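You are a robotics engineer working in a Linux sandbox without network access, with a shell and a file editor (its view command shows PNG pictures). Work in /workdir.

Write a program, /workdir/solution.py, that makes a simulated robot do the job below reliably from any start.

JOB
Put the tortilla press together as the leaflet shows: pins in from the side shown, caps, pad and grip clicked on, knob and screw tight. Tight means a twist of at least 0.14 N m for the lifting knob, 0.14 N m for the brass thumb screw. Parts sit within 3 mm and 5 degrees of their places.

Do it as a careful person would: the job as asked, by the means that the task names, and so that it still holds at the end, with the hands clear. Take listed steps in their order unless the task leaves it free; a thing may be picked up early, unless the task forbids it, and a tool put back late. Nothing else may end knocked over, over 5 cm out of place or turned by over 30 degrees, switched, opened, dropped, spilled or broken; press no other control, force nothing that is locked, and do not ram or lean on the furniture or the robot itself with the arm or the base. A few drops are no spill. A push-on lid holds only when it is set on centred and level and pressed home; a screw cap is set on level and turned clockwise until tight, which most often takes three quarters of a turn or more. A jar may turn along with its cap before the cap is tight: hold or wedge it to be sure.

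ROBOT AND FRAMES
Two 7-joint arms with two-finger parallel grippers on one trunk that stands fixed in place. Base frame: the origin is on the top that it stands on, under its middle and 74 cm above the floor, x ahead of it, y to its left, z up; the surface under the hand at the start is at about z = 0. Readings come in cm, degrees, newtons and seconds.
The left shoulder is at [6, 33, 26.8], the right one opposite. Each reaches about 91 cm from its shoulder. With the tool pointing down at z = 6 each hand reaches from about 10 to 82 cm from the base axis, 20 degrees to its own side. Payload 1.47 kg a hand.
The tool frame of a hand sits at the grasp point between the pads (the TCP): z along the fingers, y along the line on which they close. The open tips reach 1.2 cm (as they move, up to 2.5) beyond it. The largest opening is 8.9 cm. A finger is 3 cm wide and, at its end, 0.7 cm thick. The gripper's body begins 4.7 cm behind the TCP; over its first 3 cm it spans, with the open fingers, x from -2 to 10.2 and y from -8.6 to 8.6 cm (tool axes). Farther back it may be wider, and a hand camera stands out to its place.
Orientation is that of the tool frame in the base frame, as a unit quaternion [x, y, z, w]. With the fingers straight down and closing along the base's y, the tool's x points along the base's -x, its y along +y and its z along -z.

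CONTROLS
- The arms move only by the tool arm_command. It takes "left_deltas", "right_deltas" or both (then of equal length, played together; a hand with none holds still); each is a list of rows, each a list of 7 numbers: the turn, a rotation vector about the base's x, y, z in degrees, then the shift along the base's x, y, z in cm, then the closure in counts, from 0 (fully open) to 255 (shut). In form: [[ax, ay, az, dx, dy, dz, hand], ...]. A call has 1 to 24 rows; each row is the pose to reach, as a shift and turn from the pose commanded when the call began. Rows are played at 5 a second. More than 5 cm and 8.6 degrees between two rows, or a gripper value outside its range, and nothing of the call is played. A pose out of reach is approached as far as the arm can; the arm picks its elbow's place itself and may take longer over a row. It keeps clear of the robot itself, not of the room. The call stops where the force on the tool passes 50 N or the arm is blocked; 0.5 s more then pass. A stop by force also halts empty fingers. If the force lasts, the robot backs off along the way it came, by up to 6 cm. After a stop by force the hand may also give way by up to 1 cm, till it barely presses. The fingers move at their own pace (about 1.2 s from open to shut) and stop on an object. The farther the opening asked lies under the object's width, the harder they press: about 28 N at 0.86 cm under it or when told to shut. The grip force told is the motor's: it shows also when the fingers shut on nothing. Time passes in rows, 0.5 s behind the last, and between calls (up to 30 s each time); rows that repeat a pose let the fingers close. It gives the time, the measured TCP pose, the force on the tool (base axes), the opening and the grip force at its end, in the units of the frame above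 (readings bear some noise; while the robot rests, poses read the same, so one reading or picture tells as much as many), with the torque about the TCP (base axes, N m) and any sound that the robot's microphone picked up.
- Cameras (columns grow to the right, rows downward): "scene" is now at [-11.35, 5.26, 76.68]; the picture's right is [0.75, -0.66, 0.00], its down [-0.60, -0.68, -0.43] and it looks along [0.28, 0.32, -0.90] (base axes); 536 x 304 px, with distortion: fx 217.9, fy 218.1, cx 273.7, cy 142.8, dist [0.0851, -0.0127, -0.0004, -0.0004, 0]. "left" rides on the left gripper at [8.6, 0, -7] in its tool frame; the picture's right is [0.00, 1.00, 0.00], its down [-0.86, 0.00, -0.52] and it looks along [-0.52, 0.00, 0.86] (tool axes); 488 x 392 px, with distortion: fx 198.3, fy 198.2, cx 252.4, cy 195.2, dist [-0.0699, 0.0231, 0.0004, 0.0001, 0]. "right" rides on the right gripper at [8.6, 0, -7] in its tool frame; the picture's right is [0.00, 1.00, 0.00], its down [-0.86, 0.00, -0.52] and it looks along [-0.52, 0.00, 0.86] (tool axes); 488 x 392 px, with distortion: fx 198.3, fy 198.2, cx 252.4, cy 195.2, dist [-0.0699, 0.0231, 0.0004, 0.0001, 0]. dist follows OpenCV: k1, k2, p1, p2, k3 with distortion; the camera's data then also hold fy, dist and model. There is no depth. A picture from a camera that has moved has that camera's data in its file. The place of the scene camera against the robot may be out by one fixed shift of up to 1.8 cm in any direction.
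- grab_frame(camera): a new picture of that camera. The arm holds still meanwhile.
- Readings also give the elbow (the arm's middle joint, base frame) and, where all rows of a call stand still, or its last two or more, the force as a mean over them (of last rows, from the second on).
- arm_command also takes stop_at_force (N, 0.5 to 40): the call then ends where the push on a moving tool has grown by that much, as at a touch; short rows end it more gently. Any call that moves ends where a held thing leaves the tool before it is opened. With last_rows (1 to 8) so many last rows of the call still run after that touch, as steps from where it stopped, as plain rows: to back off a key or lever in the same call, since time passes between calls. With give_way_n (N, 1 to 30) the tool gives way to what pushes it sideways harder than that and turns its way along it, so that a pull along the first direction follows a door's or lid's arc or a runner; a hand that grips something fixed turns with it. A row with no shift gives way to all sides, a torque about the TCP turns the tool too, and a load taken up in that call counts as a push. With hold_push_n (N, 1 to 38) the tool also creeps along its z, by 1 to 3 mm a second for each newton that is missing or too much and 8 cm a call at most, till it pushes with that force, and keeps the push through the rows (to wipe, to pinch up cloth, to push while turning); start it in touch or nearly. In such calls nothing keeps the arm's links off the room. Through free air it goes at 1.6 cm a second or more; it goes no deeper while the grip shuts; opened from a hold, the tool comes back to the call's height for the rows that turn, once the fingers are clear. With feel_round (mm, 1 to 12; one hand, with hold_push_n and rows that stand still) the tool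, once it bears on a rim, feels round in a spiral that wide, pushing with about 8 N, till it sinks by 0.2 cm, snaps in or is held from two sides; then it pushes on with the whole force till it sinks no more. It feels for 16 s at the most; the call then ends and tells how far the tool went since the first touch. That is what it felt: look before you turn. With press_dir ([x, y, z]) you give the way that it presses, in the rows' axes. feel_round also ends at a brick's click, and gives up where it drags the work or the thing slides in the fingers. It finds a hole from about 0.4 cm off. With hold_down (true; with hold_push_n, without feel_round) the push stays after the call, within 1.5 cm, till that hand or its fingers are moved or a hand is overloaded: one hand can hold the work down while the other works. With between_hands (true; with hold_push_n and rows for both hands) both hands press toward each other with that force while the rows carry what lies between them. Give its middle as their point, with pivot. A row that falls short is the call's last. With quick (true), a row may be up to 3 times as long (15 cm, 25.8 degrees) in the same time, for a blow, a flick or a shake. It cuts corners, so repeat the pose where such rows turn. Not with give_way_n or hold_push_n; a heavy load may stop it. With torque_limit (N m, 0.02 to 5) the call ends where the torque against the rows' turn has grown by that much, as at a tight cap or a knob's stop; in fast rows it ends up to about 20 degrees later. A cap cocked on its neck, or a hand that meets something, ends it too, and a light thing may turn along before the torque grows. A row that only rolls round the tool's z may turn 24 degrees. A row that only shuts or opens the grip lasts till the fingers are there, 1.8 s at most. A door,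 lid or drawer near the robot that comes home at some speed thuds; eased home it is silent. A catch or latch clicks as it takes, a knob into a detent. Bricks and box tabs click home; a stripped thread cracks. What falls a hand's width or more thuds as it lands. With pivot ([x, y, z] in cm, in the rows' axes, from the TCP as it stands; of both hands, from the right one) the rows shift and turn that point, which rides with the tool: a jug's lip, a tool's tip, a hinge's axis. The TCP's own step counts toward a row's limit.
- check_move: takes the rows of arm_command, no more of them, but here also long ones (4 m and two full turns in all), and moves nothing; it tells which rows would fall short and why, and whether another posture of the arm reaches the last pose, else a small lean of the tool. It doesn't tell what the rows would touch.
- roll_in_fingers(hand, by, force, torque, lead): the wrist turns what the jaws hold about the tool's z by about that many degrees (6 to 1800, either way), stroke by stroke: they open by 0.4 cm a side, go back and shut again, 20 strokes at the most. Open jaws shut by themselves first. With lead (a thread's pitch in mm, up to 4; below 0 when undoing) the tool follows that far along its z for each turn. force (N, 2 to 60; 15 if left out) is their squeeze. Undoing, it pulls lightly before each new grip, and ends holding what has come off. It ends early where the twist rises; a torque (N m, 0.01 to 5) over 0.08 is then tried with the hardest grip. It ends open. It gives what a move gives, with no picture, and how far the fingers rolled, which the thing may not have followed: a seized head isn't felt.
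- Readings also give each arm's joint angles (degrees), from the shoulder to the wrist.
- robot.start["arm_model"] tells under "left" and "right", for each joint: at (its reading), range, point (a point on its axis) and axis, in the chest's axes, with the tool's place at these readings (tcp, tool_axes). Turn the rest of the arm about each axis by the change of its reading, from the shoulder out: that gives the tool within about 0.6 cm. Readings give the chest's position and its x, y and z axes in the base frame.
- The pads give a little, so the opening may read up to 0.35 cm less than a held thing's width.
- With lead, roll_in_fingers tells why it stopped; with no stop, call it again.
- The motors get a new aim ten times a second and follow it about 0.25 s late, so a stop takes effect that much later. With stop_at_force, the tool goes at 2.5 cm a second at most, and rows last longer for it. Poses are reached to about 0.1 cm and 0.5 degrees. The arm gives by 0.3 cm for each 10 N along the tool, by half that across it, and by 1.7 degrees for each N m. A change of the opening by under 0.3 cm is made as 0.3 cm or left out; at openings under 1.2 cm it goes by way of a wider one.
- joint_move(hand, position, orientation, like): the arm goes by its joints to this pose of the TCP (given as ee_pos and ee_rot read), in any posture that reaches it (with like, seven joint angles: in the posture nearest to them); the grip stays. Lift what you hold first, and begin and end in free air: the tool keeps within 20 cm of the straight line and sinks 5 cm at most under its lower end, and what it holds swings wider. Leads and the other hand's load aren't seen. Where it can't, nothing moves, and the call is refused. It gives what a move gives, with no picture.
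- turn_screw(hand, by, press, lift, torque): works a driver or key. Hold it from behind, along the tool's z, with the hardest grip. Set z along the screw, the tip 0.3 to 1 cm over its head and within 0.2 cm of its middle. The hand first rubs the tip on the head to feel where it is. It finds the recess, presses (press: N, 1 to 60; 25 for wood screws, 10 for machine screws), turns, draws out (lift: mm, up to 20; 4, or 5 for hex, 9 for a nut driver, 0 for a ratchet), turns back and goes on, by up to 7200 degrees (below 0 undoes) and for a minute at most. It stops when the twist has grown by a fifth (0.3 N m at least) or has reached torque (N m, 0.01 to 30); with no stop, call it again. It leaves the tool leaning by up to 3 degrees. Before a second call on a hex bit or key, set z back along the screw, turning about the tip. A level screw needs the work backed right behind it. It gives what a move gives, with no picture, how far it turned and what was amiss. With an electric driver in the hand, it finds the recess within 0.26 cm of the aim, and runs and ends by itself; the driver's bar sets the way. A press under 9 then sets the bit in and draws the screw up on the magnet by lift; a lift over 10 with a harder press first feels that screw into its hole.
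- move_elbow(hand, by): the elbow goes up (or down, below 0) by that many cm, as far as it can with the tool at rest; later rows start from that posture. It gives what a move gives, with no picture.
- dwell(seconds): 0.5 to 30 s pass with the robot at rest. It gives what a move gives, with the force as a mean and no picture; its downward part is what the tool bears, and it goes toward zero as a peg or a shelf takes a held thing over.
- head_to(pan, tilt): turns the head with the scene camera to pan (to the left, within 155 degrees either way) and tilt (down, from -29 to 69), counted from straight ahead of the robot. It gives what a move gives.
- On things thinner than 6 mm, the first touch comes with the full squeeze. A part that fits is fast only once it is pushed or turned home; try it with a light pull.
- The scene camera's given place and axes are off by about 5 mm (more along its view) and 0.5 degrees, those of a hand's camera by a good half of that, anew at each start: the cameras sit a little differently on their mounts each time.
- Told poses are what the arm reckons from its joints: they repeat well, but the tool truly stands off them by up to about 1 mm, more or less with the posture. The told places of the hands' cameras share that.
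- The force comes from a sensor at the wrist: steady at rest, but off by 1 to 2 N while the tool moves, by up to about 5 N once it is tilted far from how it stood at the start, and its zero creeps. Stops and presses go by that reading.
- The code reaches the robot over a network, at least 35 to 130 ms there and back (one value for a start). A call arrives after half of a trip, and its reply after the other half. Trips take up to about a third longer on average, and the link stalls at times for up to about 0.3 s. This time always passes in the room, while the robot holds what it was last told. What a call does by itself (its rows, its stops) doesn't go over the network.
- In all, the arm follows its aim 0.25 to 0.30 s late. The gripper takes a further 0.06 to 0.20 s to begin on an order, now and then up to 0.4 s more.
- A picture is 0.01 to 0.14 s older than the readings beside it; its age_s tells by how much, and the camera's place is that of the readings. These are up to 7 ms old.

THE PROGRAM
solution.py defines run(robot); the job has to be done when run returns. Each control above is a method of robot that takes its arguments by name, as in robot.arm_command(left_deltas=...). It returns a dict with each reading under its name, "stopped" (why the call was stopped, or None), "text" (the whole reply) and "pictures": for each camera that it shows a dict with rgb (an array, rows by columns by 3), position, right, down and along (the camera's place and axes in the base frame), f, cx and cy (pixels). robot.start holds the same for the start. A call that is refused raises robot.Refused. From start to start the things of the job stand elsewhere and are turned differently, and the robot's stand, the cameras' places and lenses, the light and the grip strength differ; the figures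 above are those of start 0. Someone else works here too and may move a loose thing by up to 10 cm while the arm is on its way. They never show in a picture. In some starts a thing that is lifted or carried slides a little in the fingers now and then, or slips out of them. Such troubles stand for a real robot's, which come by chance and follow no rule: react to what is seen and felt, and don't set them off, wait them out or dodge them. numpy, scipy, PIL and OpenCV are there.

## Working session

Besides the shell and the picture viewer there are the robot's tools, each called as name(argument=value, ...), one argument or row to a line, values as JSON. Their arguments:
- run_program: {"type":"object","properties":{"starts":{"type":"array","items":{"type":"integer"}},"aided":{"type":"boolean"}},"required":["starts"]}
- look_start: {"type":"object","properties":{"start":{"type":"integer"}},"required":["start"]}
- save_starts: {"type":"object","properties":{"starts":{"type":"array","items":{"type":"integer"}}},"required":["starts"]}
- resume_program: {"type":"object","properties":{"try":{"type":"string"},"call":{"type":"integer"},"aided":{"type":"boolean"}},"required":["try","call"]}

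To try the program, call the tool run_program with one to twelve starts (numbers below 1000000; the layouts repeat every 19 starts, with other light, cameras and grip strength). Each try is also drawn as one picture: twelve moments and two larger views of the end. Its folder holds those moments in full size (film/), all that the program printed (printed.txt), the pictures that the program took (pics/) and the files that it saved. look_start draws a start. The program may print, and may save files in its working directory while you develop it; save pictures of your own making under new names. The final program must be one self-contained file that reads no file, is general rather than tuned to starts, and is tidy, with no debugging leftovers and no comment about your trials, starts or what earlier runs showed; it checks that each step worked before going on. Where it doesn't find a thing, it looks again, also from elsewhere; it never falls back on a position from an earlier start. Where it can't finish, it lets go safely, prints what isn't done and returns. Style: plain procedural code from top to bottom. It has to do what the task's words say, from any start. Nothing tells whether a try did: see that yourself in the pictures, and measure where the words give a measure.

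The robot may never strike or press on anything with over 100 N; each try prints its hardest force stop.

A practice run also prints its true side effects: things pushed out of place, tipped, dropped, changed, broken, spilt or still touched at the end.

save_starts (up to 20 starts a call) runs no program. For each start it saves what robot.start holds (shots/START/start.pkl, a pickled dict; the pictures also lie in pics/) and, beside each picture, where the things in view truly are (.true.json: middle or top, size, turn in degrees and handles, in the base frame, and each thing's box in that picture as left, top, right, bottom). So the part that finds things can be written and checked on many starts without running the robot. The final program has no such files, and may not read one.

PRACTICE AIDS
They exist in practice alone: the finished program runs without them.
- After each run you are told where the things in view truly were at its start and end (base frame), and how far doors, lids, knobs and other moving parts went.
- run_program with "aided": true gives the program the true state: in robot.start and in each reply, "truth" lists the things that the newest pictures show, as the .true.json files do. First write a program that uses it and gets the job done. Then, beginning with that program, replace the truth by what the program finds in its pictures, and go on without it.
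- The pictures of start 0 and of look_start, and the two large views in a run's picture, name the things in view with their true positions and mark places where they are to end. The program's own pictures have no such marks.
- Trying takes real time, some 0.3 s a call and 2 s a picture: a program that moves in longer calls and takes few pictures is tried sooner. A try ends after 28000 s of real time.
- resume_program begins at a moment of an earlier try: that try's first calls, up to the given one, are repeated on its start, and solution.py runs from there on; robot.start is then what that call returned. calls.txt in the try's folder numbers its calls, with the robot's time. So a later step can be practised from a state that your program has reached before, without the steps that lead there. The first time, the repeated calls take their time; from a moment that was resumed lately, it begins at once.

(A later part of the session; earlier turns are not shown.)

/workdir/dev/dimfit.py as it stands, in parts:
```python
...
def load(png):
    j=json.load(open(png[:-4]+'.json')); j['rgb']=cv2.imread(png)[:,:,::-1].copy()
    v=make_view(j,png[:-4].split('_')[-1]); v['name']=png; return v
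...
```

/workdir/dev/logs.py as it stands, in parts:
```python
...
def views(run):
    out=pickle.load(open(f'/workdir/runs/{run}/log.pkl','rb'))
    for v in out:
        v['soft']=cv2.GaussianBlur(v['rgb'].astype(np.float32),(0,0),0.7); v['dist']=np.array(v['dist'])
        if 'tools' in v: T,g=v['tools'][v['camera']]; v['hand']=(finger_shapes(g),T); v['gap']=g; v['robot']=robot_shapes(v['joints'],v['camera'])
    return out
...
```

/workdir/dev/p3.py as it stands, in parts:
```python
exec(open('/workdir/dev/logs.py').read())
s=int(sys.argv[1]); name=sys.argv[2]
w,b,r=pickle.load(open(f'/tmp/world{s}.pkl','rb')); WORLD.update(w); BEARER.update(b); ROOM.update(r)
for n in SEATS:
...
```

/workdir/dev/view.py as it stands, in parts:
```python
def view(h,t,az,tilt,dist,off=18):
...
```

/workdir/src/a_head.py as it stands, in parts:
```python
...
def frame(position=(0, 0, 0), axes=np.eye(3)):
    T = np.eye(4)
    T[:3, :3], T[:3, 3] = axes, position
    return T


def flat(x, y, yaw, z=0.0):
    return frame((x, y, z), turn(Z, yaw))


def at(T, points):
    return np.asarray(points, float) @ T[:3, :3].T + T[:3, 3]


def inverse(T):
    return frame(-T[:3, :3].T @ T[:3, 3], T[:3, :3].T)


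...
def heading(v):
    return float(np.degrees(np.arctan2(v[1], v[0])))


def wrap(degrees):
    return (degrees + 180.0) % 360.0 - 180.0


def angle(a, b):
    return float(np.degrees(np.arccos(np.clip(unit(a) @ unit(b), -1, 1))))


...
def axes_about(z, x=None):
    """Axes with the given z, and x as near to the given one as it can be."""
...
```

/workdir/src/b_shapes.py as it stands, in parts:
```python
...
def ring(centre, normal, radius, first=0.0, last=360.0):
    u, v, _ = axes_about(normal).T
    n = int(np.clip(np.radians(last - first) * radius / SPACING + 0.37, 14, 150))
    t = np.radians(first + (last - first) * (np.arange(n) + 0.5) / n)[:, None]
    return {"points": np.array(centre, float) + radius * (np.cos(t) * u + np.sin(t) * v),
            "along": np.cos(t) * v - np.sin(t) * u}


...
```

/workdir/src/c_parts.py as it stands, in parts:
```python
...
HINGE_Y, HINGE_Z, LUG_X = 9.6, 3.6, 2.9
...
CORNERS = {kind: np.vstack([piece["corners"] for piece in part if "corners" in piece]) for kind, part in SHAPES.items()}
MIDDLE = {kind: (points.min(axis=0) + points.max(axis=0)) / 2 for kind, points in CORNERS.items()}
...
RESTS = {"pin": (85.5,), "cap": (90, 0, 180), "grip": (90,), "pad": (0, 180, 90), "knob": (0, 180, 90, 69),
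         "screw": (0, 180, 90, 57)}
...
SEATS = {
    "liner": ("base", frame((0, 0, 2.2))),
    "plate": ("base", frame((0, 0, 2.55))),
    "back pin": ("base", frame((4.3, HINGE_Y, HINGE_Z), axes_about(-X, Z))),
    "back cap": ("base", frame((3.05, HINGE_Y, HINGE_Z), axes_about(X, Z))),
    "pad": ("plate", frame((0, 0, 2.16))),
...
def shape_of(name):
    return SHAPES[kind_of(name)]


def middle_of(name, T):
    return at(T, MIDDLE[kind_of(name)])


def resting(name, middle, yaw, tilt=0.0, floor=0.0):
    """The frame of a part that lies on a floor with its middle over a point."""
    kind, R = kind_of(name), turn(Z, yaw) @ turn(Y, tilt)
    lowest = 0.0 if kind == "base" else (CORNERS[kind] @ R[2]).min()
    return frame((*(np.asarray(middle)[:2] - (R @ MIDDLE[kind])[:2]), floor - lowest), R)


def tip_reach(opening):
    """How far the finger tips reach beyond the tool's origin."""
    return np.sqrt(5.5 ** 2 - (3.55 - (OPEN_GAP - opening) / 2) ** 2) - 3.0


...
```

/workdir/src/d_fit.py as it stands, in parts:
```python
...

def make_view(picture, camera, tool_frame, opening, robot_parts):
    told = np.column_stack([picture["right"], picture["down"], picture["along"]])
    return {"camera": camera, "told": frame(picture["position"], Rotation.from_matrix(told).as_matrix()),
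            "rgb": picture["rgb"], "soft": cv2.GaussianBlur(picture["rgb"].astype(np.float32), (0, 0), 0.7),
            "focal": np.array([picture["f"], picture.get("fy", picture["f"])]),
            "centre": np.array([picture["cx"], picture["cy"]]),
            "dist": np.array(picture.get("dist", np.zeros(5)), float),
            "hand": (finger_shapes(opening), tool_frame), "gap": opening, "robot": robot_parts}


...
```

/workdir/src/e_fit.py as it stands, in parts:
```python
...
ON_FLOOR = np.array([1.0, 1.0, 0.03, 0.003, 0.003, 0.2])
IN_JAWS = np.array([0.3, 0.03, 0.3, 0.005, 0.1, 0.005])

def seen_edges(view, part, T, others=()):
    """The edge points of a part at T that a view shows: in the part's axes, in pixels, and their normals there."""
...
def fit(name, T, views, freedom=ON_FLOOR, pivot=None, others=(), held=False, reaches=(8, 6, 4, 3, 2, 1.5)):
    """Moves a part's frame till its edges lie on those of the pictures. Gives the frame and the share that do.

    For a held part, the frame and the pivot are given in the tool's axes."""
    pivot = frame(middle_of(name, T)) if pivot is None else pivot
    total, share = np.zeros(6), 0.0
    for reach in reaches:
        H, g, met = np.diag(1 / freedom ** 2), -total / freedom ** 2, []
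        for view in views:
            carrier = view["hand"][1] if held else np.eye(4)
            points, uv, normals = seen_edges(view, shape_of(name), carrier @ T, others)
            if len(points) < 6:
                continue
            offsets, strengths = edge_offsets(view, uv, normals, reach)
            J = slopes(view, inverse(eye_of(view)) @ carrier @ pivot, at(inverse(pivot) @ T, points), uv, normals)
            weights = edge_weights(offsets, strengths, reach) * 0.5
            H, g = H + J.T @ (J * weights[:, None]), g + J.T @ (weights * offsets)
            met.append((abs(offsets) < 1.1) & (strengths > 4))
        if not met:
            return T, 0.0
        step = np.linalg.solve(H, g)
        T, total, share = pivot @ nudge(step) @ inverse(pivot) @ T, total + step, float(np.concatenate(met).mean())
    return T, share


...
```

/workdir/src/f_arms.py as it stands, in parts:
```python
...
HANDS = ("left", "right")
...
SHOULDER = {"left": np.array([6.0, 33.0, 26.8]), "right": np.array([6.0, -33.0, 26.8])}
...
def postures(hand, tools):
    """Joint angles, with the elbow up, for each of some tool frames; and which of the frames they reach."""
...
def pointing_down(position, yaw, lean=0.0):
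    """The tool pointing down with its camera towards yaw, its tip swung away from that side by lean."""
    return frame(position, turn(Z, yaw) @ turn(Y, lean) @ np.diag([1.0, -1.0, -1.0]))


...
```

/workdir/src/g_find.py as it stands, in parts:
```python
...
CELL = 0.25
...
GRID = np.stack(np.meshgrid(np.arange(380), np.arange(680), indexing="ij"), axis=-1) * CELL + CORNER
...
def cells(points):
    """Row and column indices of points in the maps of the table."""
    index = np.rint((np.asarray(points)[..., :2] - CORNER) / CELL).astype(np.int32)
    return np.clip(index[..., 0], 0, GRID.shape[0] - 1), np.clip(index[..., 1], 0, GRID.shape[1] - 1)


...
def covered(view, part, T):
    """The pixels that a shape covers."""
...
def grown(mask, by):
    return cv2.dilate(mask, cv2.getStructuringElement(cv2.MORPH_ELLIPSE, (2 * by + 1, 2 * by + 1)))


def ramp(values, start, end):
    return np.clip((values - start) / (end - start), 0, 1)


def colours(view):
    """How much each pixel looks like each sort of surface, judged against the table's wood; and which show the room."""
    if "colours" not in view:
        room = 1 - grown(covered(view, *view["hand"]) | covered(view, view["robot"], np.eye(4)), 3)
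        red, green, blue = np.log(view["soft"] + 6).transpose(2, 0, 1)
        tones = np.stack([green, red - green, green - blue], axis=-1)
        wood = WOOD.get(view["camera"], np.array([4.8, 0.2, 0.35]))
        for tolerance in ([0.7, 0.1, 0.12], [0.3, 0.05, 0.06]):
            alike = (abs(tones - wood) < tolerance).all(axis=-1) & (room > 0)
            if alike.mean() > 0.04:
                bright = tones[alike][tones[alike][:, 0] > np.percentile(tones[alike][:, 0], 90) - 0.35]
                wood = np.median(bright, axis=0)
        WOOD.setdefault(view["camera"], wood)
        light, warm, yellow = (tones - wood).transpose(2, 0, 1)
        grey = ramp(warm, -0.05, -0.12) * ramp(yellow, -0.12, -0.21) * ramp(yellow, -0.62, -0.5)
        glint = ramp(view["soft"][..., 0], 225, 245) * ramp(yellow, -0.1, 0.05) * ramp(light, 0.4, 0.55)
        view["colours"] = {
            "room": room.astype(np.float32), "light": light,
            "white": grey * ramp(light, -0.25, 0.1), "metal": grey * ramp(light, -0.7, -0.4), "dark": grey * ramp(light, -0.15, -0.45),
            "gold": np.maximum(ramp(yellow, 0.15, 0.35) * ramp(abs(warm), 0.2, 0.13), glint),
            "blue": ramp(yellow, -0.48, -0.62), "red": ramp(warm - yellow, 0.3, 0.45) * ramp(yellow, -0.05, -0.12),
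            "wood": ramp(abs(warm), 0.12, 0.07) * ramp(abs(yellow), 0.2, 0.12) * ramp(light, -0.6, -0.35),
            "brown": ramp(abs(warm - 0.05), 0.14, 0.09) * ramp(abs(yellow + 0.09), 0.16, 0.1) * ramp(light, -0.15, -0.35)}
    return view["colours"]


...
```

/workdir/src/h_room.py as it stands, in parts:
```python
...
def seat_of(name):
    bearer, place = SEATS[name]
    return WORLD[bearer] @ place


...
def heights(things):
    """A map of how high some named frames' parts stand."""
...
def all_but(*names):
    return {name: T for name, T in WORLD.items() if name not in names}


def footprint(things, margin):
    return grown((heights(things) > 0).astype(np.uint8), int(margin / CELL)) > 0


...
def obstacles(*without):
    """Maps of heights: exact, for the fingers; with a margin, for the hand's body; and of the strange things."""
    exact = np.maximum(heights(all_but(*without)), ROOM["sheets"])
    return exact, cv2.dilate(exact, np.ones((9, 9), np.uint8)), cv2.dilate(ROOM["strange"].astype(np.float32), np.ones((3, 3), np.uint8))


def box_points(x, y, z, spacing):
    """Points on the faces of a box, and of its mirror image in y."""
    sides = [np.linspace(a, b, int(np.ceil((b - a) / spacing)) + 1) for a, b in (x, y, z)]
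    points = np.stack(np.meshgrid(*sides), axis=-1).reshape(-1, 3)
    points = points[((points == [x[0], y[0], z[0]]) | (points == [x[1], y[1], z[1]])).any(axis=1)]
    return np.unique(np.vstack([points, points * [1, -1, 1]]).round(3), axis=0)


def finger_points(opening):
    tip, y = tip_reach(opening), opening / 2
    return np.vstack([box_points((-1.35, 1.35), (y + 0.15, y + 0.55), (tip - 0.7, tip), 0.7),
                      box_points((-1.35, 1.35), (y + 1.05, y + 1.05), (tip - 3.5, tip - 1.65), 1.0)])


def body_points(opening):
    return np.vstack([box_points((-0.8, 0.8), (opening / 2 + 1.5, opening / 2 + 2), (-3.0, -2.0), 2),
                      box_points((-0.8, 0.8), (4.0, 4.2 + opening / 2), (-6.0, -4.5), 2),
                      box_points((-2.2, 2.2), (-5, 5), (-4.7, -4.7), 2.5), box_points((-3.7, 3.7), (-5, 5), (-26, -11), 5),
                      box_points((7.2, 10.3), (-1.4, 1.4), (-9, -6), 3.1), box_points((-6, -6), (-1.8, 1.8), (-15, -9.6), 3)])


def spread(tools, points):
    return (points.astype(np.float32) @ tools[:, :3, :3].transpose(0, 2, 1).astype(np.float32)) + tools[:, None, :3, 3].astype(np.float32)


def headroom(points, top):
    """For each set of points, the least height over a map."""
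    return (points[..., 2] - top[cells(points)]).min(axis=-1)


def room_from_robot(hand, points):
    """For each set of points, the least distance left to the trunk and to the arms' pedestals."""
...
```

```bash
cd /workdir && mkdir -p old/src2 && cp src/* old/src2/ && python3 - <<'E'
import re
# ---- views carry the load
s=open('src/d_fit.py').read()
s=s.replace("def make_view(picture, camera, tool_frame, opening, robot_parts):","def make_view(picture, camera, tool_frame, opening, robot_parts, loads):")
s=s.replace('''"gap": opening, "robot": robot_parts}''','''"gap": opening, "robot": robot_parts, "loads": loads}''')
open('src/d_fit.py','w').write(s)
s=open('src/e_fit.py').read()
s=s.replace("points, uv, normals = seen_edges(view, shape_of(name), carrier @ T, others)","points, uv, normals = seen_edges(view, shape_of(name), carrier @ T, [*others, *([] if held else view[\"loads\"])])")
s=s.replace("IN_JAWS = np.array([0.3, 0.03, 0.3, 0.005, 0.1, 0.005])","IN_JAWS = np.array([0.1, 0.03, 0.3, 0.005, 0.1, 0.005])\nIN_PLACE = np.array([0.4, 0.4, 0.08, 0.003, 0.003, 0.015])")
open('src/e_fit.py','w').write(s)
s=open('src/g_find.py').read()
s=s.replace('''        room = 1 - grown(covered(view, *view["hand"]) | covered(view, view["robot"], np.eye(4)), 3)''','''        own = [covered(view, part, T) for part, T in (view["hand"], (view["robot"], np.eye(4)), *view["loads"])]
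        room = 1 - grown(np.max(own, axis=0), 3)''')
open('src/g_find.py','w').write(s)
s=open('dev/logs.py').read()
s=s.replace("v['gap']=g;","v['gap']=g; v['loads']=[];")
open('dev/logs.py','w').write(s)
E
cat > src/i_plan.py <<'E'
# ---------------------------------------------------------------- choosing grasps

# The width at which the jaws meet a part, and how far they open to take it.
WIDTH = {"base": 5.8, "liner": 1.4, "plate": 1.2, "lever": 1.4, "pin": 1.57, "cap": 1.57, "grip": 1.9, "pad": 2.4,
         "knob": 2.75, "screw": 2.45}
OPENING = {kind: width + (1.4 if kind == "cap" else 1.9) for kind, width in WIDTH.items()}
# Round parts: the stretch of the axis that the jaws can hold.
STRETCH = {"pin": (7.3, 9.1), "cap": (0, 1.78), "grip": (2.2, 5.6), "pad": (0, 1.3), "knob": (1.6, 2.7), "screw": (1.5, 2.62)}
# Grasps that leave a round part free to go on: the tool's slants to the axis, how near to the part's origin
# the fingers come, and how far they reach past the axis.
FITTING = {"pin": ((90,), (7.6,), (0.9, 0.6, 0.4)), "cap": ((90,), (1.28,), (0.55, 0.4)), "grip": ((90, 75, 105), (2.45,), (0.8, 0.5)),
           "pad": ((0, 15, 30, 45), (0.3, 0.5), (1.5, 1.1, 0.7)),
           "knob": ((0, 15, 30, 45, 60), (1.2, 1.6, 2.0), (1.5, 1.1, 0.7)),
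           "screw": ((0, 15, 30, 45, 60), (1.2, 1.6, 2.0), (1.5, 1.1, 0.7))}
# Other parts: the lowest points of the finger tips, the best side for the camera, and the leans allowed.
HANDLES = {"base": ([(0, end * y, 1.3) for y in (9.9, 12.1) for end in (1, -1)], 90, (0, -15, 15)),
           "liner": ([(9.3, 0, 0.5)], -90, (0, -15, 15, -30, 30)), "plate": ([(0, 3.0, 0.9)], 90, (0, -10, 10, -20, 20)),
           "lever": ([(0, 7.0, 2.8)], -90, (0, -10, 10, -20, 20))}
# From how far away a part goes to its seat, along its own z.
LEAD_IN = {"liner": 1.2, "plate": 2.7, "lever": 2.8, "pin": 7.7, "cap": 1.7, "grip": 7.9, "pad": 1.6, "knob": 1.8, "screw": 1.7}
THREADED = ("knob", "screw")
FIRST_TURN = flat(0, 0, -40)
HOVER = 13.0
FAILED = []   # hands and tool frames that the robot could not get to
BUSY = ["left"]   # the hand that is not parked


def round_grasps(kind, slants, lows, beyonds):
    """Tool frames in a round part's axes, with what speaks against each."""
    tools, costs, tip = [], [], tip_reach(WIDTH[kind])
    stretch = np.outer(np.linspace(*STRETCH[kind], 30), Z)
    length = np.ptp(STRETCH[kind])
    for slant, low, beyond, side in itertools.product(slants, lows, beyonds, (1, -1)):
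        s, c = np.sin(np.radians(slant)), np.cos(np.radians(slant))
        axes = axes_about((-s, 0, -c), (side * c, 0, -side * s))
        T = frame(np.array([1.5 * abs(c) - beyond, 0, low + 1.5 * s]) - axes[:, 2] * tip, axes)
        local = at(inverse(T), stretch)
        held = length * np.mean((abs(local[:, 0]) < 1.5) & (local[:, 2] < tip - 0.2))
        if held > 0.42:
            blind = side < 0 and kind in ("pin", "cap", "grip")
            askew = kind in THREADED and (slant, beyond) != (0, 1.5)
            tools.append(T)
            costs.append(4 * max(0, 1 - held / min(length, 2.5)) + abs(1.5 - beyond) + 3 * blind + 1.5 * askew)
    return np.array(tools), np.array(costs) - min(costs)


def grasps(kind, fitting):
    if kind in HANDLES:
        points, yaw, leans = HANDLES[kind]
        choices = list(itertools.product(enumerate(points), (0, 180), leans))
        tools = [pointing_down(point + Z * 1.5 * abs(np.sin(np.radians(lean))), yaw + turned, lean) for (_, point), turned, lean in choices]
        blind = 2.0 if fitting and kind != "liner" else 0.2
        return np.array(tools) @ frame(-Z * tip_reach(WIDTH[kind])), np.array([rank // 2 + blind * turned / 180 for (rank, _), turned, _ in choices])
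    if fitting:
        return round_grasps(kind, *FITTING[kind])
    first, last = STRETCH[kind]
    slants = (75, 90, 105) if kind in ("pin", "grip") else range(0, 181, 15)
    return round_grasps(kind, slants, np.arange(first - 2.85, last - 0.4, 0.3), (0.4, 0.7, 1.1, 1.5, 1.9, 2.3))


def spins(name, T):
    """All the frames that put a part in the same place."""
    if kind_of(name) in HANDLES:
        return T[None]
    level = frame(T[:3, 3], axes_about(T[:3, 2], Z if abs(T[2, 2]) < 0.9 else X))
    return np.array([level @ flat(0, 0, spin) for spin in range(0, 360, 10)])


def raised(T, height):
    T = np.array(T)
    T[..., 2, 3] = np.maximum(T[..., 2, 3], height)
    return T


def strain(hand, tools, openings, maps, limit=2000):
    """What speaks against each of some tool frames: infinite where the hand would touch something or can't get there."""
    exact, padded, strange = maps
    lean, roll = np.degrees(np.arccos(np.clip(-tools[:, 2, 2], -1, 1))), abs(tools[:, 2, 1])
    cost = np.where((lean < 67) & (roll < 0.52), (lean / 30) ** 2 + (roll / 0.3) ** 2 + 0.4 * (hand not in BUSY), np.inf)
    for failed_hand, T in FAILED:
        if failed_hand == hand:
            cost[(np.linalg.norm(tools[:, :2, 3] - T[:2, 3], axis=1) < 2.5) & (abs(tools[:, :3, :3] - T[:3, :3]).max(axis=(1, 2)) < 0.15)] += 8
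    live = np.flatnonzero(np.isfinite(cost))
    fingers = spread(tools[live], np.vstack([finger_points(opening) for opening in openings]))
    clear = headroom(fingers, exact)
    live, fingers, clear = live[clear > 0.08], fingers[clear > 0.08], clear[clear > 0.08]
    body = spread(tools[live], body_points(max(openings)))
    above, beside = headroom(body, padded), np.minimum(room_from_robot(hand, body), room_from_robot(hand, fingers) + 0.5)
    extra = 2 * ramp(clear, 0.3, 0.08) + 0.4 * (headroom(fingers, padded) < 0) + ramp(above, 2.5, 0.6) + 2 * ramp(beside, 2.5, 0)
    extra += 8 * (strange[cells(fingers)] * (fingers[..., 2] < 3)).mean(axis=1) + 4 * (strange[cells(body)] * ramp(body[..., 2], 14, 4)).max(axis=1)
    cost[live] += np.where((above > 0.6) & (beside > 0), extra, np.inf)
    total, live = np.full(len(tools), np.inf), live[np.argsort(cost[live])[:limit]]
    live = live[np.isfinite(cost[live])]
    if len(live):
        q, reached = postures(hand, np.concatenate([tools[live], raised(tools[live], HOVER)]))
        awkward = 1.5 * ramp(q[:, 3], 170, 178) + 1.5 * ramp(q[:, 3], 60, 25) + abs(q[:, 2]) / 15
        awkward += ramp(abs(q[:, 6]), 140, 171) + abs(q[:, 6]) / 500
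        total[live] = cost[live] + np.where(reached, awkward, np.inf).reshape(2, -1).max(axis=0)
    return total


def placing_strain(name, hand, goals, tools, fitting):
    """What speaks against bringing a part to each goal with each grasp, as a table of grasps by goals."""
    kind, maps = kind_of(name), obstacles(name)
    stages = [np.eye(4)]
    if fitting and kind in THREADED:
        stages += [FIRST_TURN]
    if fitting and kind in ("pin", "cap", "grip"):
        stages += [frame(Z * back) for back in np.arange(LEAD_IN[kind], 0, -2.7)]
    costs = [strain(hand, ((goals @ stage)[None] @ tools[:, None]).reshape(-1, 4, 4), (WIDTH[kind], WIDTH[kind] + 1.2)[:1 if count else 2], maps)
             for count, stage in enumerate(stages)]
    return np.max(costs, axis=0).reshape(len(tools), len(goals))


def best_way(name, start, goals, fitting, extra=0.0, hands=HANDS):
    """The hand, grasp, start frame and goal frame that bring a part from its start to one of some goals, or None."""
    kind, starts, ways = kind_of(name), spins(name, start), []
    tools, costs = grasps(kind, fitting)
    for hand in hands:
        taking = strain(hand, (starts[None] @ tools[:, None]).reshape(-1, 4, 4), (WIDTH[kind], OPENING[kind]), obstacles(name), 6000)
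        taking = taking.reshape(len(tools), len(starts))
        usable = np.flatnonzero(np.isfinite(taking.min(axis=1)))
        if len(usable):
            placing = placing_strain(name, hand, goals, tools[usable], fitting) + extra
            total = costs[usable] + taking[usable].min(axis=1) + placing.min(axis=1)
            best = total.argmin()
            ways.append({"cost": total[best], "hand": hand, "grasp": tools[usable[best]], "fitting": fitting,
                         "start": starts[taking[usable[best]].argmin()], "goal": goals[placing[best].argmin()]})
    return cheapest(ways)


def cheapest(ways):
    return min((way for way in ways if way and np.isfinite(way["cost"])), key=lambda way: way["cost"], default=None)


def way_to_seat(name, start):
    return best_way(name, start, spins(name, seat_of(name)), True)


def seat_is_open(name):
    """Whether either hand could bring a part to its seat."""
    goals, tools = spins(name, seat_of(name)), grasps(kind_of(name), True)[0]
    return any(np.isfinite(placing_strain(name, hand, goals, tools, True).min()) for hand in HANDS)


def free_spots(name, count):
    """Points of the bare table with room to set a part down, the handiest first."""
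    radius = np.linalg.norm((CORNERS[kind_of(name)] - MIDDLE[kind_of(name)])[:, :2 if kind_of(name) in HANDLES else 3], axis=1).max()
    free = ROOM["bare"] & ~footprint(all_but(name), 0.5) & (GRID[..., 1] > WORLD["board"][1, 3] - 18)
    spare = cv2.distanceTransform(free.astype(np.uint8), cv2.DIST_L2, 5) * CELL - radius
    left, right, trunk = (np.linalg.norm(GRID - centre[:2], axis=-1) for centre in (SHOULDER["left"], SHOULDER["right"], np.zeros(2)))
    handy = np.minimum(spare, 6) - 0.5 * np.maximum(28 - np.minimum(left, right), 0) - 0.5 * np.maximum(20 - trunk, 0)
    handy -= 0.1 * np.maximum(np.maximum(left, right) - 66, 0) + 0.5 * np.maximum(GRID[..., 0] - 43, 0)
    handy[spare < (0.0 if radius > 6 else 1.5)] = -np.inf
    spots = []
    while len(spots) < count and np.isfinite(handy.max()):
        spots.append(GRID[np.unravel_index(handy.argmax(), handy.shape)])
        handy[np.linalg.norm(GRID - spots[-1], axis=-1) < 7] = -np.inf
    return spots


def releases(name, spot, tilts, drops=(0.0,)):
    """Frames in which a part may be let go over a spot, with what speaks against each. The first tilt is the best."""
    frames, costs = [], []
    for tilt, drop, yaw in itertools.product(tilts, drops, range(0, 360, 30)):
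        for spin in (0,) if kind_of(name) in HANDLES else (0, 180):
            frames.append(resting(name, spot, yaw, tilt, drop) @ flat(0, 0, spin))
            costs.append(3 * drop + abs(tilt - tilts[0]) / 10)
    return np.array(frames), np.array(costs)


def rest_of(name, T):
    return min(RESTS.get(kind_of(name), (0,)), key=lambda tilt: abs(tilt - angle(T[:3, 2], Z)))


def way_by_table(name, start):
    """A way to a place on the table from which the part gets to its seat more easily, or None.

    A part that lies the wrong way up is turned by about a quarter at a time."""
    kind, rest, ways = kind_of(name), rest_of(name, start), []
    options = [((rest,), (0.0,))] if rest in {"pad": (0,), "cap": (90,)}.get(kind, (0, 57, 69, 85.5, 90)) else []
    if rest == 180 or kind == "cap" and rest == 0:
        options.append(((90, 105) if rest else (90, 75, 60), (0.0, 0.4, 0.8, 1.2)))
    elif kind == "pad" and rest == 90:
        options.append(((0, 15, 30), (0.0, 0.4, 0.8)))
    elif kind in THREADED and rest:
        options.append(((0,) if kind == "knob" else (57,), (0.0,)))
    for spot in free_spots(name, 8):
        for (tilts, drops), hand in itertools.product(options, HANDS):
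            goals, extra = releases(name, spot, tilts, drops)
            way = best_way(name, start, goals, False, extra, (hand,))
            if way:
                onward = way_to_seat(name, way["goal"]) if len(drops) == 1 else {"cost": 6.0}
                ways += [{**way, "cost": way["cost"] + onward["cost"] + 3}] if onward else []
        if len(ways) >= 3:
            break
    return cheapest(ways)


def press_parts():
    return ["base"] + [name for name, bearer in BEARER.items() if bearer != "board"]


def cramping(base, distances):
    """How much room the hands lack to work at a base, given the distances to other tall things."""
    points = at(base, [(x, y, 0) for x in (-12.4, -10.5, -8.5, -6.5, -4.8, 6.5, 8.0) for y in (-HINGE_Y, HINGE_Y)] + [(-5, -2.2, 0), (5, -2.2, 0), (0, 14, 0)])
    pedestal = np.min([np.linalg.norm((points - SHOULDER[hand])[:, :2], axis=1) for hand in HANDS], axis=0)
    lacks = [19 - pedestal, 13 - np.linalg.norm(points, axis=1), ROOM["sheets"][cells(points + 4 * X)] / 3, 3 * (3.8 - distances[cells(points[:-1])])]
    return sum(max(0.0, lack.max()) for lack in lacks)


def roomier_place():
    """The handiest frame that the base can be slid to without touching anything, or None if it is best left."""
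    base, others = WORLD["base"], all_but(*press_parts())
    distances = cv2.distanceTransform((heights(others) < 2.5).astype(np.uint8), cv2.DIST_L2, 5) * CELL
    taken = ~ROOM["bare"] | footprint(others, 1.0)
    taken |= footprint({name: T for name, T in others.items() if kind_of(name) in RESTS and name not in BEARER}, 3.0)
    outline = np.vstack([ring((0, 0, 0), Z, 7.8)["points"][::3], box_points((-3.5, 3.5), (8, 11.4), (0, 0), 0.8)])
    before, best = taken[cells(at(base, outline))].sum(), (cramping(base, distances) - 1.5, None)
    for dx, dy, yaw in itertools.product(range(-12, 13), range(-12, 13), (0, -8, 8, -16, 16)):
        places = [flat(base[0, 3] + dx * share, base[1, 3] + dy * share, heading(base[:3, 0]) + yaw * share) for share in (1, 0.75, 0.5)]
        cost = cramping(places[0], distances) + 0.2 * np.hypot(dx, dy) + 0.1 * abs(base[:2, 0] @ [dx, dy]) + 0.05 * abs(yaw)
        if cost < best[0] and all(taken[cells(at(place, outline))].sum() <= before * count / 4 for count, place in enumerate(places)):
            best = cost, places[0]
    return best[1]


E
cat > dev/p1.py <<'E'
exec(open('/workdir/dev/logs.py').read())
slide=int(sys.argv[1])
def lean(T): return angle(T[:3,2],-Z)*np.sign(T[2,0]+1e-9)
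for s in [int(a) for a in sys.argv[2:]]:
    w,b,r=pickle.load(open(f'/tmp/world{s}.pkl','rb')); WORLD.clear(); BEARER.clear(); WORLD.update(w); BEARER.update(b); ROOM.update(r)
    t0=time.time(); out=[]; B=WORLD['base']
    if slide:
        P=roomier_place(); D=cv2.distanceTransform((heights(all_but('base')) < 2.5).astype(np.uint8), cv2.DIST_L2, 5) * CELL
        if P is None: out.append('cramp %.1f'%cramping(B,D))
        else:
            way=best_way('base',B,P[None],False)
            out.append('cramp %.1f->%.1f by %s %.0f (%.1fs) %s'%(cramping(B,D),cramping(P,D),np.round((P-B)[:2,3]),wrap(heading(P[:3,0])-heading(B[:3,0])),time.time()-t0,way and (way['hand'],round(way['cost'],1),way['grasp'][1,3].round(0)))); WORLD['base']=P
    for n in SEATS:
      for k in range(4):
        t1=time.time(); way=way_to_seat(n,WORLD[n]); tag=''
        if not way and seat_is_open(n):
            way=way_by_table(n,WORLD[n]); tag='T'
        out.append(n.replace('back ','b').replace('front ','f')+' '+(tag+'%s%.1f(%.0f/%.0f)'%(way['hand'][0],way['cost'],lean(way['start']@way['grasp']),lean(way['goal']@way['grasp'])) if way else 'NONE'+tag)+(' %.0fs'%(time.time()-t1) if time.time()-t1>3 else ''))
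        if way: BUSY[0]=way['hand']
        if not way or not tag: break
        g=way['goal']; out[-1]+=' tilt %.0f drop %.1f'%(angle(g[:3,2],Z),at(g,CORNERS[kind_of(n)])[:,2].min())
        WORLD[n]=resting(n,middle_of(n,g),heading(g[:3,2]),rest_of(n,g))
      WORLD[n]=seat_of(n); BEARER[n]=SEATS[n][0]
    print(s,np.round(B[:2,3]),' | '.join(out),'%.0fs'%(time.time()-t0),flush=True)
E
export OMP_NUM_THREADS=1; (python3 dev/p1.py 1 0 2 3 4 5 6 > /tmp/a.txt 2>&1 &  python3 dev/p1.py 1 7 8 9 10 11 12 > /tmp/b.txt 2>&1; wait); cat /tmp/a.txt /tmp/b.txt
```

```text
0 [37. 37.] cramp 0.9 | liner l0.3(0/-0) | plate l1.6(10/10) | bpin l2.8(-10/0) | bcap l1.8(0/-0) | pad Tl18.5(-15/45) 4s tilt 30 drop 0.0 | pad l0.4(0/-0) | knob Tl18.9(45/-30) tilt 105 drop 0.4 | knob Tl12.5(45/-45) 9s tilt 0 drop 0.0 | knob l0.0(0/-0) | screw l0.1(-0/-0) | lever l2.7(-10/-10) | fpin l6.0(-20/10) | fcap r2.0(0/-0) | grip l4.1(-15/-18) 19s
2 [27. 29.] cramp 8.7 | liner l5.6(15/15) | plate l3.0(-20/-20) | bpin l3.8(-0/-20) | bcap l6.5(0/30) | pad r1.3(0/-0) | knob r0.1(-0/-0) | screw l2.1(0/-0) | lever l0.6(-10/-10) | fpin l1.1(-0/-0) | fcap l2.2(0/0) | grip l7.3(-15/-25) 4s
3 [32. 35.] cramp 2.3 | liner l0.9(-0/0) | plate l3.0(0/0) | bpin l1.1(-0/-0) | bcap l1.7(0/0) | pad l0.6(0/0) | knob l0.5(0/0) | screw r0.8(0/0) | lever l3.1(-10/-10) | fpin l4.6(-10/-10) | fcap r3.0(0/10) | grip r3.7(-15/-18) 4s
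4 [37. 28.] cramp 9.5->0.0 by [2. 0.] 8 (0.4s) ('right', np.float64(0.4), np.float64(10.0)) | liner l0.9(0/0) | plate l2.2(-10/-10) | bpin l1.5(-0/10) | bcap l2.6(0/10) | pad l0.6(-0/0) | knob l1.5(-0/0) | screw l0.1(-0/0) | lever l0.3(-0/0) | fpin l1.8(-0/10) | fcap l3.5(0/0) | grip l1.9(-15/-15) 4s
5 [35. 47.] cramp 0.0 | liner l1.0(0/-0) | plate l0.3(0/0) | bpin l3.0(0/10) | bcap l4.6(-0/-0) | pad l2.5(-15/-15) | knob l0.1(0/-0) | screw l0.1(-0/-0) | lever l1.5(0/-0) | fpin l2.9(10/0) | fcap l3.6(-0/-0) | grip l2.3(0/-0) 4s
6 [35. 30.] cramp 0.0 | liner l2.3(15/15) | plate l4.3(-10/-10) | bpin l1.2(-0/0) | bcap l2.1(0/-0) | pad Tl19.5(45/-30) tilt 105 drop 0.4 | pad Tl19.9(-15/45) tilt 30 drop 0.0 | pad l0.4(0/0) | knob l1.1(-0/0) | screw l0.1(-0/0) | lever r1.4(-0/-0) | fpin l5.1(-0/10) | fcap r2.2(0/-0) | grip r2.8(-15/-18) 9s
7 [36. 35.] cramp 12.8->0.2 by [2. 3.] -0 (0.4s) ('left', np.float64(0.8), np.float64(9.0)) | liner l4.0(0/0) | plate l2.6(10/10) | bpin l1.5(0/10) | bcap l2.2(-0/0) | pad l0.5(0/0) | knob l3.3(-15/-15) | screw l4.6(-15/-15) | lever l0.8(-0/0) | fpin l2.4(10/10) | fcap l3.3(-0/0) | grip l1.9(-15/-15) 4s
8 [23. 17.] cramp 7.8->0.0 by [10.  6.] 0 (0.4s) ('left', np.float64(0.0), np.float64(10.0)) | liner l0.2(0/0) | plate l0.6(-10/-10) | bpin l1.1(-0/0) | bcap r2.2(0/0) | pad r0.6(-0/0) | knob r3.3(-15/-15) | screw l1.9(0/0) | lever r1.2(-0/0) | fpin l3.4(-0/10) | fcap r3.1(0/0) | grip r1.6(-0/0) 4s
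9 [33. 11.] cramp 0.0 | liner r0.4(0/0) | plate l9.2(20/20) | bpin l1.0(-0/-0) | bcap l3.1(0/0) | pad l1.4(-0/0) | knob l4.2(-15/-15) | screw l0.1(0/0) | lever l0.6(-0/-0) | fpin l1.7(-0/-10) | fcap l4.7(0/0) | grip l2.1(-0/-0) 3s
10 [26. 25.] cramp 8.2 | liner l1.3(0/-0) | plate l6.4(10/10) | bpin l1.0(-0/0) | bcap l2.2(0/-0) | pad r2.0(0/-0) | knob r1.5(-0/-0) | screw r0.0(-0/-0) | lever r2.6(-10/-10) | fpin l10.0(-0/20) | fcap r3.5(0/-10) | grip r1.6(0/0) 4s
11 [25. 18.] cramp 6.7->0.0 by [ 7. -1.] 0 (0.4s) ('right', np.float64(0.3), np.float64(10.0)) | liner l1.1(-0/0) | plate l2.3(-20/-20) | bpin l1.0(0/0) | bcap r2.2(-0/0) | pad r1.1(-0/0) | knob l5.5(0/0) | screw l6.8(42/-15) | lever l1.2(0/0) | fpin l2.3(0/10) | fcap r2.2(-0/0) | grip r1.8(0/0) 3s
12 [17. 59.] cramp 3.9->0.0 by [1. 4.] -0 (0.4s) ('left', np.float64(1.8), np.float64(9.0)) | liner l1.1(-0/0) | plate l1.5(-0/0) | bpin l2.5(-10/10) | bcap l3.2(0/10) | pad l10.0(-15/-15) | knob l0.0(0/0) | screw l5.1(0/0) | lever l1.0(0/0) | fpin l6.3(-20/10) | fcap l8.6(0/0) | grip l3.2(-15/-15) 3s
```

```bash
cd /workdir && ls runs; for r in 014_start1 015_start1 016_start1 017_start1; do echo == $r; cut -c1-230 runs/$r/printed.txt | head -48; done
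```

```text
002_start1
003_start1
004_start1
005_start1
006_start1
007_start1
008_start1
009_start1
010_start1
011_start1
012_start1
013_start1
014_start1
015_start1
016_start1
017_start1
018_start1
019_start1
020_start1
021_start0
021_start10
021_start11
021_start12
021_start2
021_start3
021_start4
021_start5
021_start6
021_start7
021_start8
021_start9
022_start1
023_start9
024_start4
025_start4
== 014_start1
[4.67 9.73 3.45] [11.85 -3.23  3.8 ] [-5.01  9.66  3.57] [-9.44 -1.02  0.5 ] []
[4.67 9.72 3.44] [11.7  -2.71  2.7 ] [-4.99  9.72  3.59] [-12.94  -0.89   0.6 ] []
[4.67 9.73 3.45] [12.8  -2.72  3.  ] [-4.97  9.7   3.58] [-12.54  -0.92   0.5 ] []
[4.68 9.73 3.44] [13.1  -2.74  2.8 ] [-4.97  9.75  3.56] [-14.61  -1.53   0.8 ] []
[4.67 9.77 3.41] [17.59 -4.07  4.8 ] [-4.86  9.73  3.58] [-12.47  -1.23   1.  ] ['heard: snap']
[4.68 9.78 3.37] [17.11 -3.93  4.4 ] [-4.87  9.75  3.65] [-15.39  -1.26   1.  ] []
[4.68 9.78 3.37] [17.31 -3.85  4.3 ] [-4.86  9.76  3.65] [-17.63  -1.65   1.  ] []
[4.68 9.78 3.35] [20.56 -5.66  5.9 ] [-4.86  9.75  3.65] [-17.46  -1.97   1.2 ] []
[4.68 9.79 3.34] [20.19 -5.32  5.5 ] [-4.85  9.73  3.68] [-20.37  -1.89   1.3 ] []
[4.68 9.78 3.35] [22.94 -5.99  7.  ] [-4.85  9.77  3.63] [-22.75  -2.67   2.1 ] []
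[4.68 9.79 3.34] [23.55 -5.84  7.1 ] [-4.84  9.76  3.67] [-25.69  -2.9    1.6 ] []
[4.68 9.8  3.34] [26.43 -7.32  8.2 ] [-4.84  9.75  3.68] [-25.49  -2.91   1.6 ] []
[4.68 9.8  3.34] [27.   -7.67  8.7 ] [-4.84  9.77  3.67] [-28.89  -2.79   2.6 ] []
[4.68 9.81 3.32] [29.58 -9.02  9.9 ] [-4.83  9.76  3.68] [-28.92  -3.09   2.7 ] []
[4.68 9.82 3.32] [29.6  -8.82 10.  ] [-4.83  9.76  3.68] [-31.3   -3.87   2.6 ] []
[([18.1, 2.2, 2.1], 177.0, 90), ([39.9, 27.5, 3.5], -177.0, 90)] [([17.8, -4.9, 1.6], 177.0, 90), ([40.1, 23.3, 3.5], -177.0, 90)] [([30.3, 26.5, 2.4], -87.0, 0)]
== 015_start1
down 193.1 [ 5.25  9.74  3.38 -3.6   9.73  4.31] [-0.25 -0.48  1.4 ] 8.9 1.0 ["stopped in row 13 (left hand): the force on the tool changed by as much as was asked; the commanded pose now lies on the row's line, as far along as th
push 195.3 [ 5.01  9.88  3.08 -3.88  9.79  4.23] [-3.51 -6.3  21.4 ] 8.96 3.1 []
close 202.1 [ 4.8   9.95  3.17 -2.99  9.93  4.27] [ 2.14 -3.92 18.7 ] 7.87 28.6 ['heard: snap']
[([18.1, 2.2, 2.1], 177.0, 90), ([39.8, 27.8, 3.6], -169.0, 88)] [([17.8, -4.9, 1.6], 177.0, 90), ([40.2, 23.6, 3.7], -169.0, 88)]
open 204.2 [ 5.23  9.95  3.52 -3.56  9.91  4.87] [ 0.06 -0.41 -0.1 ] 8.9 0.0 []
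[([18.1, 2.2, 2.1], 177.0, 90), ([39.8, 28.0, 3.5], -175.0, 90)] [([17.8, -4.9, 1.6], 177.0, 90), ([40.2, 23.8, 3.5], -175.0, 90)] [([30.2, 26.7, 2.4], -85.0, 0)]
== 016_start1
[47.66 19.16  0.  ] yaw -0.00 z-axis [-0. -0.  1.] 0.794392523364486
pad grip t 275.7 [48.24, 19.19, 2.83] F [-0.6, 0.2, 0.1] M [-0.03, -0.09, 0.0] gap 2.4 27.8 None []
[0.59 0.   2.82] yaw 179.77 z-axis [-0. -0. -1.] [0.61 0.04 2.78] yaw 179.77 z-axis [-0. -0. -1.] 0.7428571428571429
[30.28 26.7   2.58] yaw -84.46 z-axis [0. 0. 1.] 0.8810483870967742
[ 0.01 -0.01  3.1 ] [-0.3  0.1  0.1] []
[0.02 0.01 2.88] [-0.4  0.1  0.1] []
[ 0.03 -0.01  2.79] [-0.5  0.1  0.1] []
[0.01 0.   2.58] [-0.1  0.2 -0.1] []
[0.02 0.05 2.46] [ 0.1 -0.1  0.1] []
[0.02 0.02 2.27] [-0.4  0.   0.2] []
[0.02 0.06 2.23] [-0.1  0.   2. ] []
[0.04 0.05 2.24] [-1.5  0.4  5.9] []
[0.05 0.05 2.23] [-4.  -1.4 11. ] []
[0.05 0.04 2.23] [-5.2 -1.2 13.7] []
[0.05 0.05 2.22] [-6.5 -1.1 16.5] []
[0.07 0.11 2.09] [-6.2  2.2 19. ] ['heard: snap']
[0.06 0.13 2.07] [-6.8  2.5 21.1] []
[0.08 0.18 1.94] [-6.2  2.6 20.9] []
[0.09 0.22 1.79] [-6.1  2.6 21.4] []
[0.09 0.24 1.73] [-4.3  2.1 22.1] []
[([30.3, 26.7, 5.4], -89.0, 0)]
[([30.2, 26.7, 5.4], -89.0, 0)]
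== 017_start1
[48.3  -0.72  0.  ] yaw -0.00 z-axis [ 0. -0.  1.] 0.88
knob grip t 316.9 [48.3, -0.74, 3.64] F [-0.5, 0.0, 0.2] M [-0.01, -0.07, -0.01] gap 2.75 28.0 None []
[-0.02  0.    3.64] yaw -30.13 z-axis [ 0. -0. -1.] [-0.03 -0.    3.58] yaw -30.13 z-axis [ 0.01 -0.01 -1.  ] 0.9230769230769231
[30.36 26.58  2.6 ] yaw -84.26 z-axis [-0.  0.  1.] 0.7898230088495575
[-4.93 -2.2   2.34] [-0.6  0.   0.3] []
[-4.93 -2.2   2.24] [-0.6  0.  -0.1] []
[-4.95 -2.16  2.19] [-1.4  0.9  2.6] []
[-4.98 -2.16  2.15] [-2.9  1.4  5.3] []
[([27.7, 31.4, 6.2], 64.0, 1)]
roll t 380.6 [27.6, 31.41, 7.68] F [-0.6, 0.0, 0.0] M [-0.01, -0.09, 0.0] gap 4.13 0.1 None ['fingers rolled: 720.0', 'strokes: 6']
[0.965, -0.261, -0.002, 0.006] [-5.06 -2.32  1.51]
[([27.6, 31.4, 5.6], 66.0, 0)] [{'name': 'lifting knob', 'centre': [27.6, 31.4, 5.6], 'size': [2.8, 2.8, 2.9], 'yaw': 66.0, 'tilt': 0, 'foot_top_z': [4.1, 7.0]}]
roll t 433.1 [27.72, 31.54, 7.43] F [-0.6, -0.2, 0.3] M [0.02, -0.07, 0.0] gap 4.13 0.2 None ['fingers rolled: 720.0', 'strokes: 6']
[0.964, -0.265, 0.0, 0.008] [-5.16 -2.18  1.26]
[([27.7, 31.5, 5.4], 68.0, 0)] [{'name': 'lifting knob', 'centre': [27.7, 31.5, 5.4], 'size': [2.8, 2.8, 2.9], 'yaw': 68.0, 'tilt': 0, 'foot_top_z': [3.9, 6.8]}]
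roll t 486.2 [27.78, 31.84, 7.17] F [-0.5, 0.0, 0.3] M [-0.01, -0.08, 0.0] gap 4.13 0.0 None ['fingers rolled: 720.0', 'strokes: 6']
[0.964, -0.265, 0.003, 0.016] [-5.39 -2.09  1.  ]
[([27.7, 31.8, 5.2], 69.0, 0)] [{'name': 'lifting knob', 'centre': [27.7, 31.8, 5.2], 'size': [2.8, 2.8, 2.9], 'yaw': 69.0, 'tilt': 0, 'foot_top_z': [3.7, 6.6]}]
roll t 499.3 [27.77, 31.85, 7.15] F [-0.2, -0.1, -0.1] M [0.01, -0.03, -0.01] gap 4.13 0.0 the twist at the wrist rose to the torque asked for ['fingers rolled: 11.0', 'strokes: 2', 'stopped: the twist at the wrist rose to the tor
[0.896, -0.444, 0.002, 0.017] [-5.41 -2.12  0.98]
[([27.7, 31.8, 5.2], 46.0, 0)] [{'name': 'lifting knob', 'centre': [27.7, 31.8, 5.2], 'size': [2.8, 2.8, 2.9], 'yaw': 46.0, 'tilt': 0, 'foot_top_z': [3.7, 6.6]}]
[([27.7, 31.8, 5.2], 46.0, 0)]
[28.49 -4.47  0.8 ] yaw 0.00 z-axis [ 0. -0.  1.] 0.9571428571428572
screw grip t 512.3 [28.51, -4.49, 4.32] F [-0.3, 0.0, 0.5] M [-0.01, -0.04, 0.0] gap 2.43 28.3 None []
[-0.02  0.    3.52] yaw -29.66 z-axis [-0.  0. -1.] [-0.03 -0.03  3.47] yaw -29.66 z-axis [ 0.  0. -1.] 0.8529411764705882
[30.37 26.93  2.61] yaw -85.65 z-axis [0. 0. 1.] 0.779835390946502
[ 4.97 -2.15  1.91] [-0.6 -0.3 -0.5] []
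[ 4.97 -2.14  1.82] [-0.6 -0.1  0.3] []
[ 4.94 -2.17  1.78] [-2.   0.6  2.9] []
[ 4.94 -2.18  1.77] [-3.1  1.1  5.7] []
[([28.5, 21.8, 5.6], 139.0, 0)]
roll t 567.6 [28.53, 21.65, 7.4] F [-0.4, -0.1, 0.4] M [0.0, -0.05, -0.01] gap 3.58 0.0 None ['fingers rolled: 720.0', 'strokes: 5']
[0.264, 0.965, 0.0, 0.003] [ 5.17 -2.21  1.3 ]
[([28.5, 21.7, 5.2], 138.0, 0)] [{'name': 'brass thumb screw', 'centre': [28.5, 21.7, 5.2], 'size': [2.5, 2.5, 2.6], 'yaw': 138.0, 'tilt': 0, 'foot_top_z': [3.9, 6.5]}]
roll t 618.5 [28.52, 21.68, 7.04] F [-0.5, -0.1, 0.6] M [0.0, -0.06, 0.0] gap 3.58 0.0 None ['fingers rolled: 720.0', 'strokes: 5']
[0.27, 0.963, -0.006, 0.001] [ 5.17 -2.25  0.94]
[([28.5, 21.7, 5.0], 137.0, 0)] [{'name': 'brass thumb screw', 'centre': [28.5, 21.7, 5.0], 'size': [2.5, 2.5, 2.6], 'yaw': 137.0, 'tilt': 0, 'foot_top_z': [3.7, 6.3]}]
roll t 677.1 [28.45, 21.79, 6.81] F [-0.4, -0.2, 0.8] M [0.0, -0.06, -0.01] gap 3.58 0.1 the twist at the wrist rose to the torque asked for ['fingers rolled: 672.0', 'strokes: 6', 'stopped: the twist at the wrist rose to the torq
[-0.296, 0.955, -0.007, -0.003] [ 5.04 -2.28  0.71]
[([28.4, 21.8, 4.8], 140.0, 0)] [{'name': 'brass thumb screw', 'centre': [28.4, 21.8, 4.8], 'size': [2.5, 2.5, 2.6], 'yaw': 140.0, 'tilt': 0, 'foot_top_z': [3.5, 6.1]}]
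[([28.4, 21.8, 4.8], 140.0, 0)]
```

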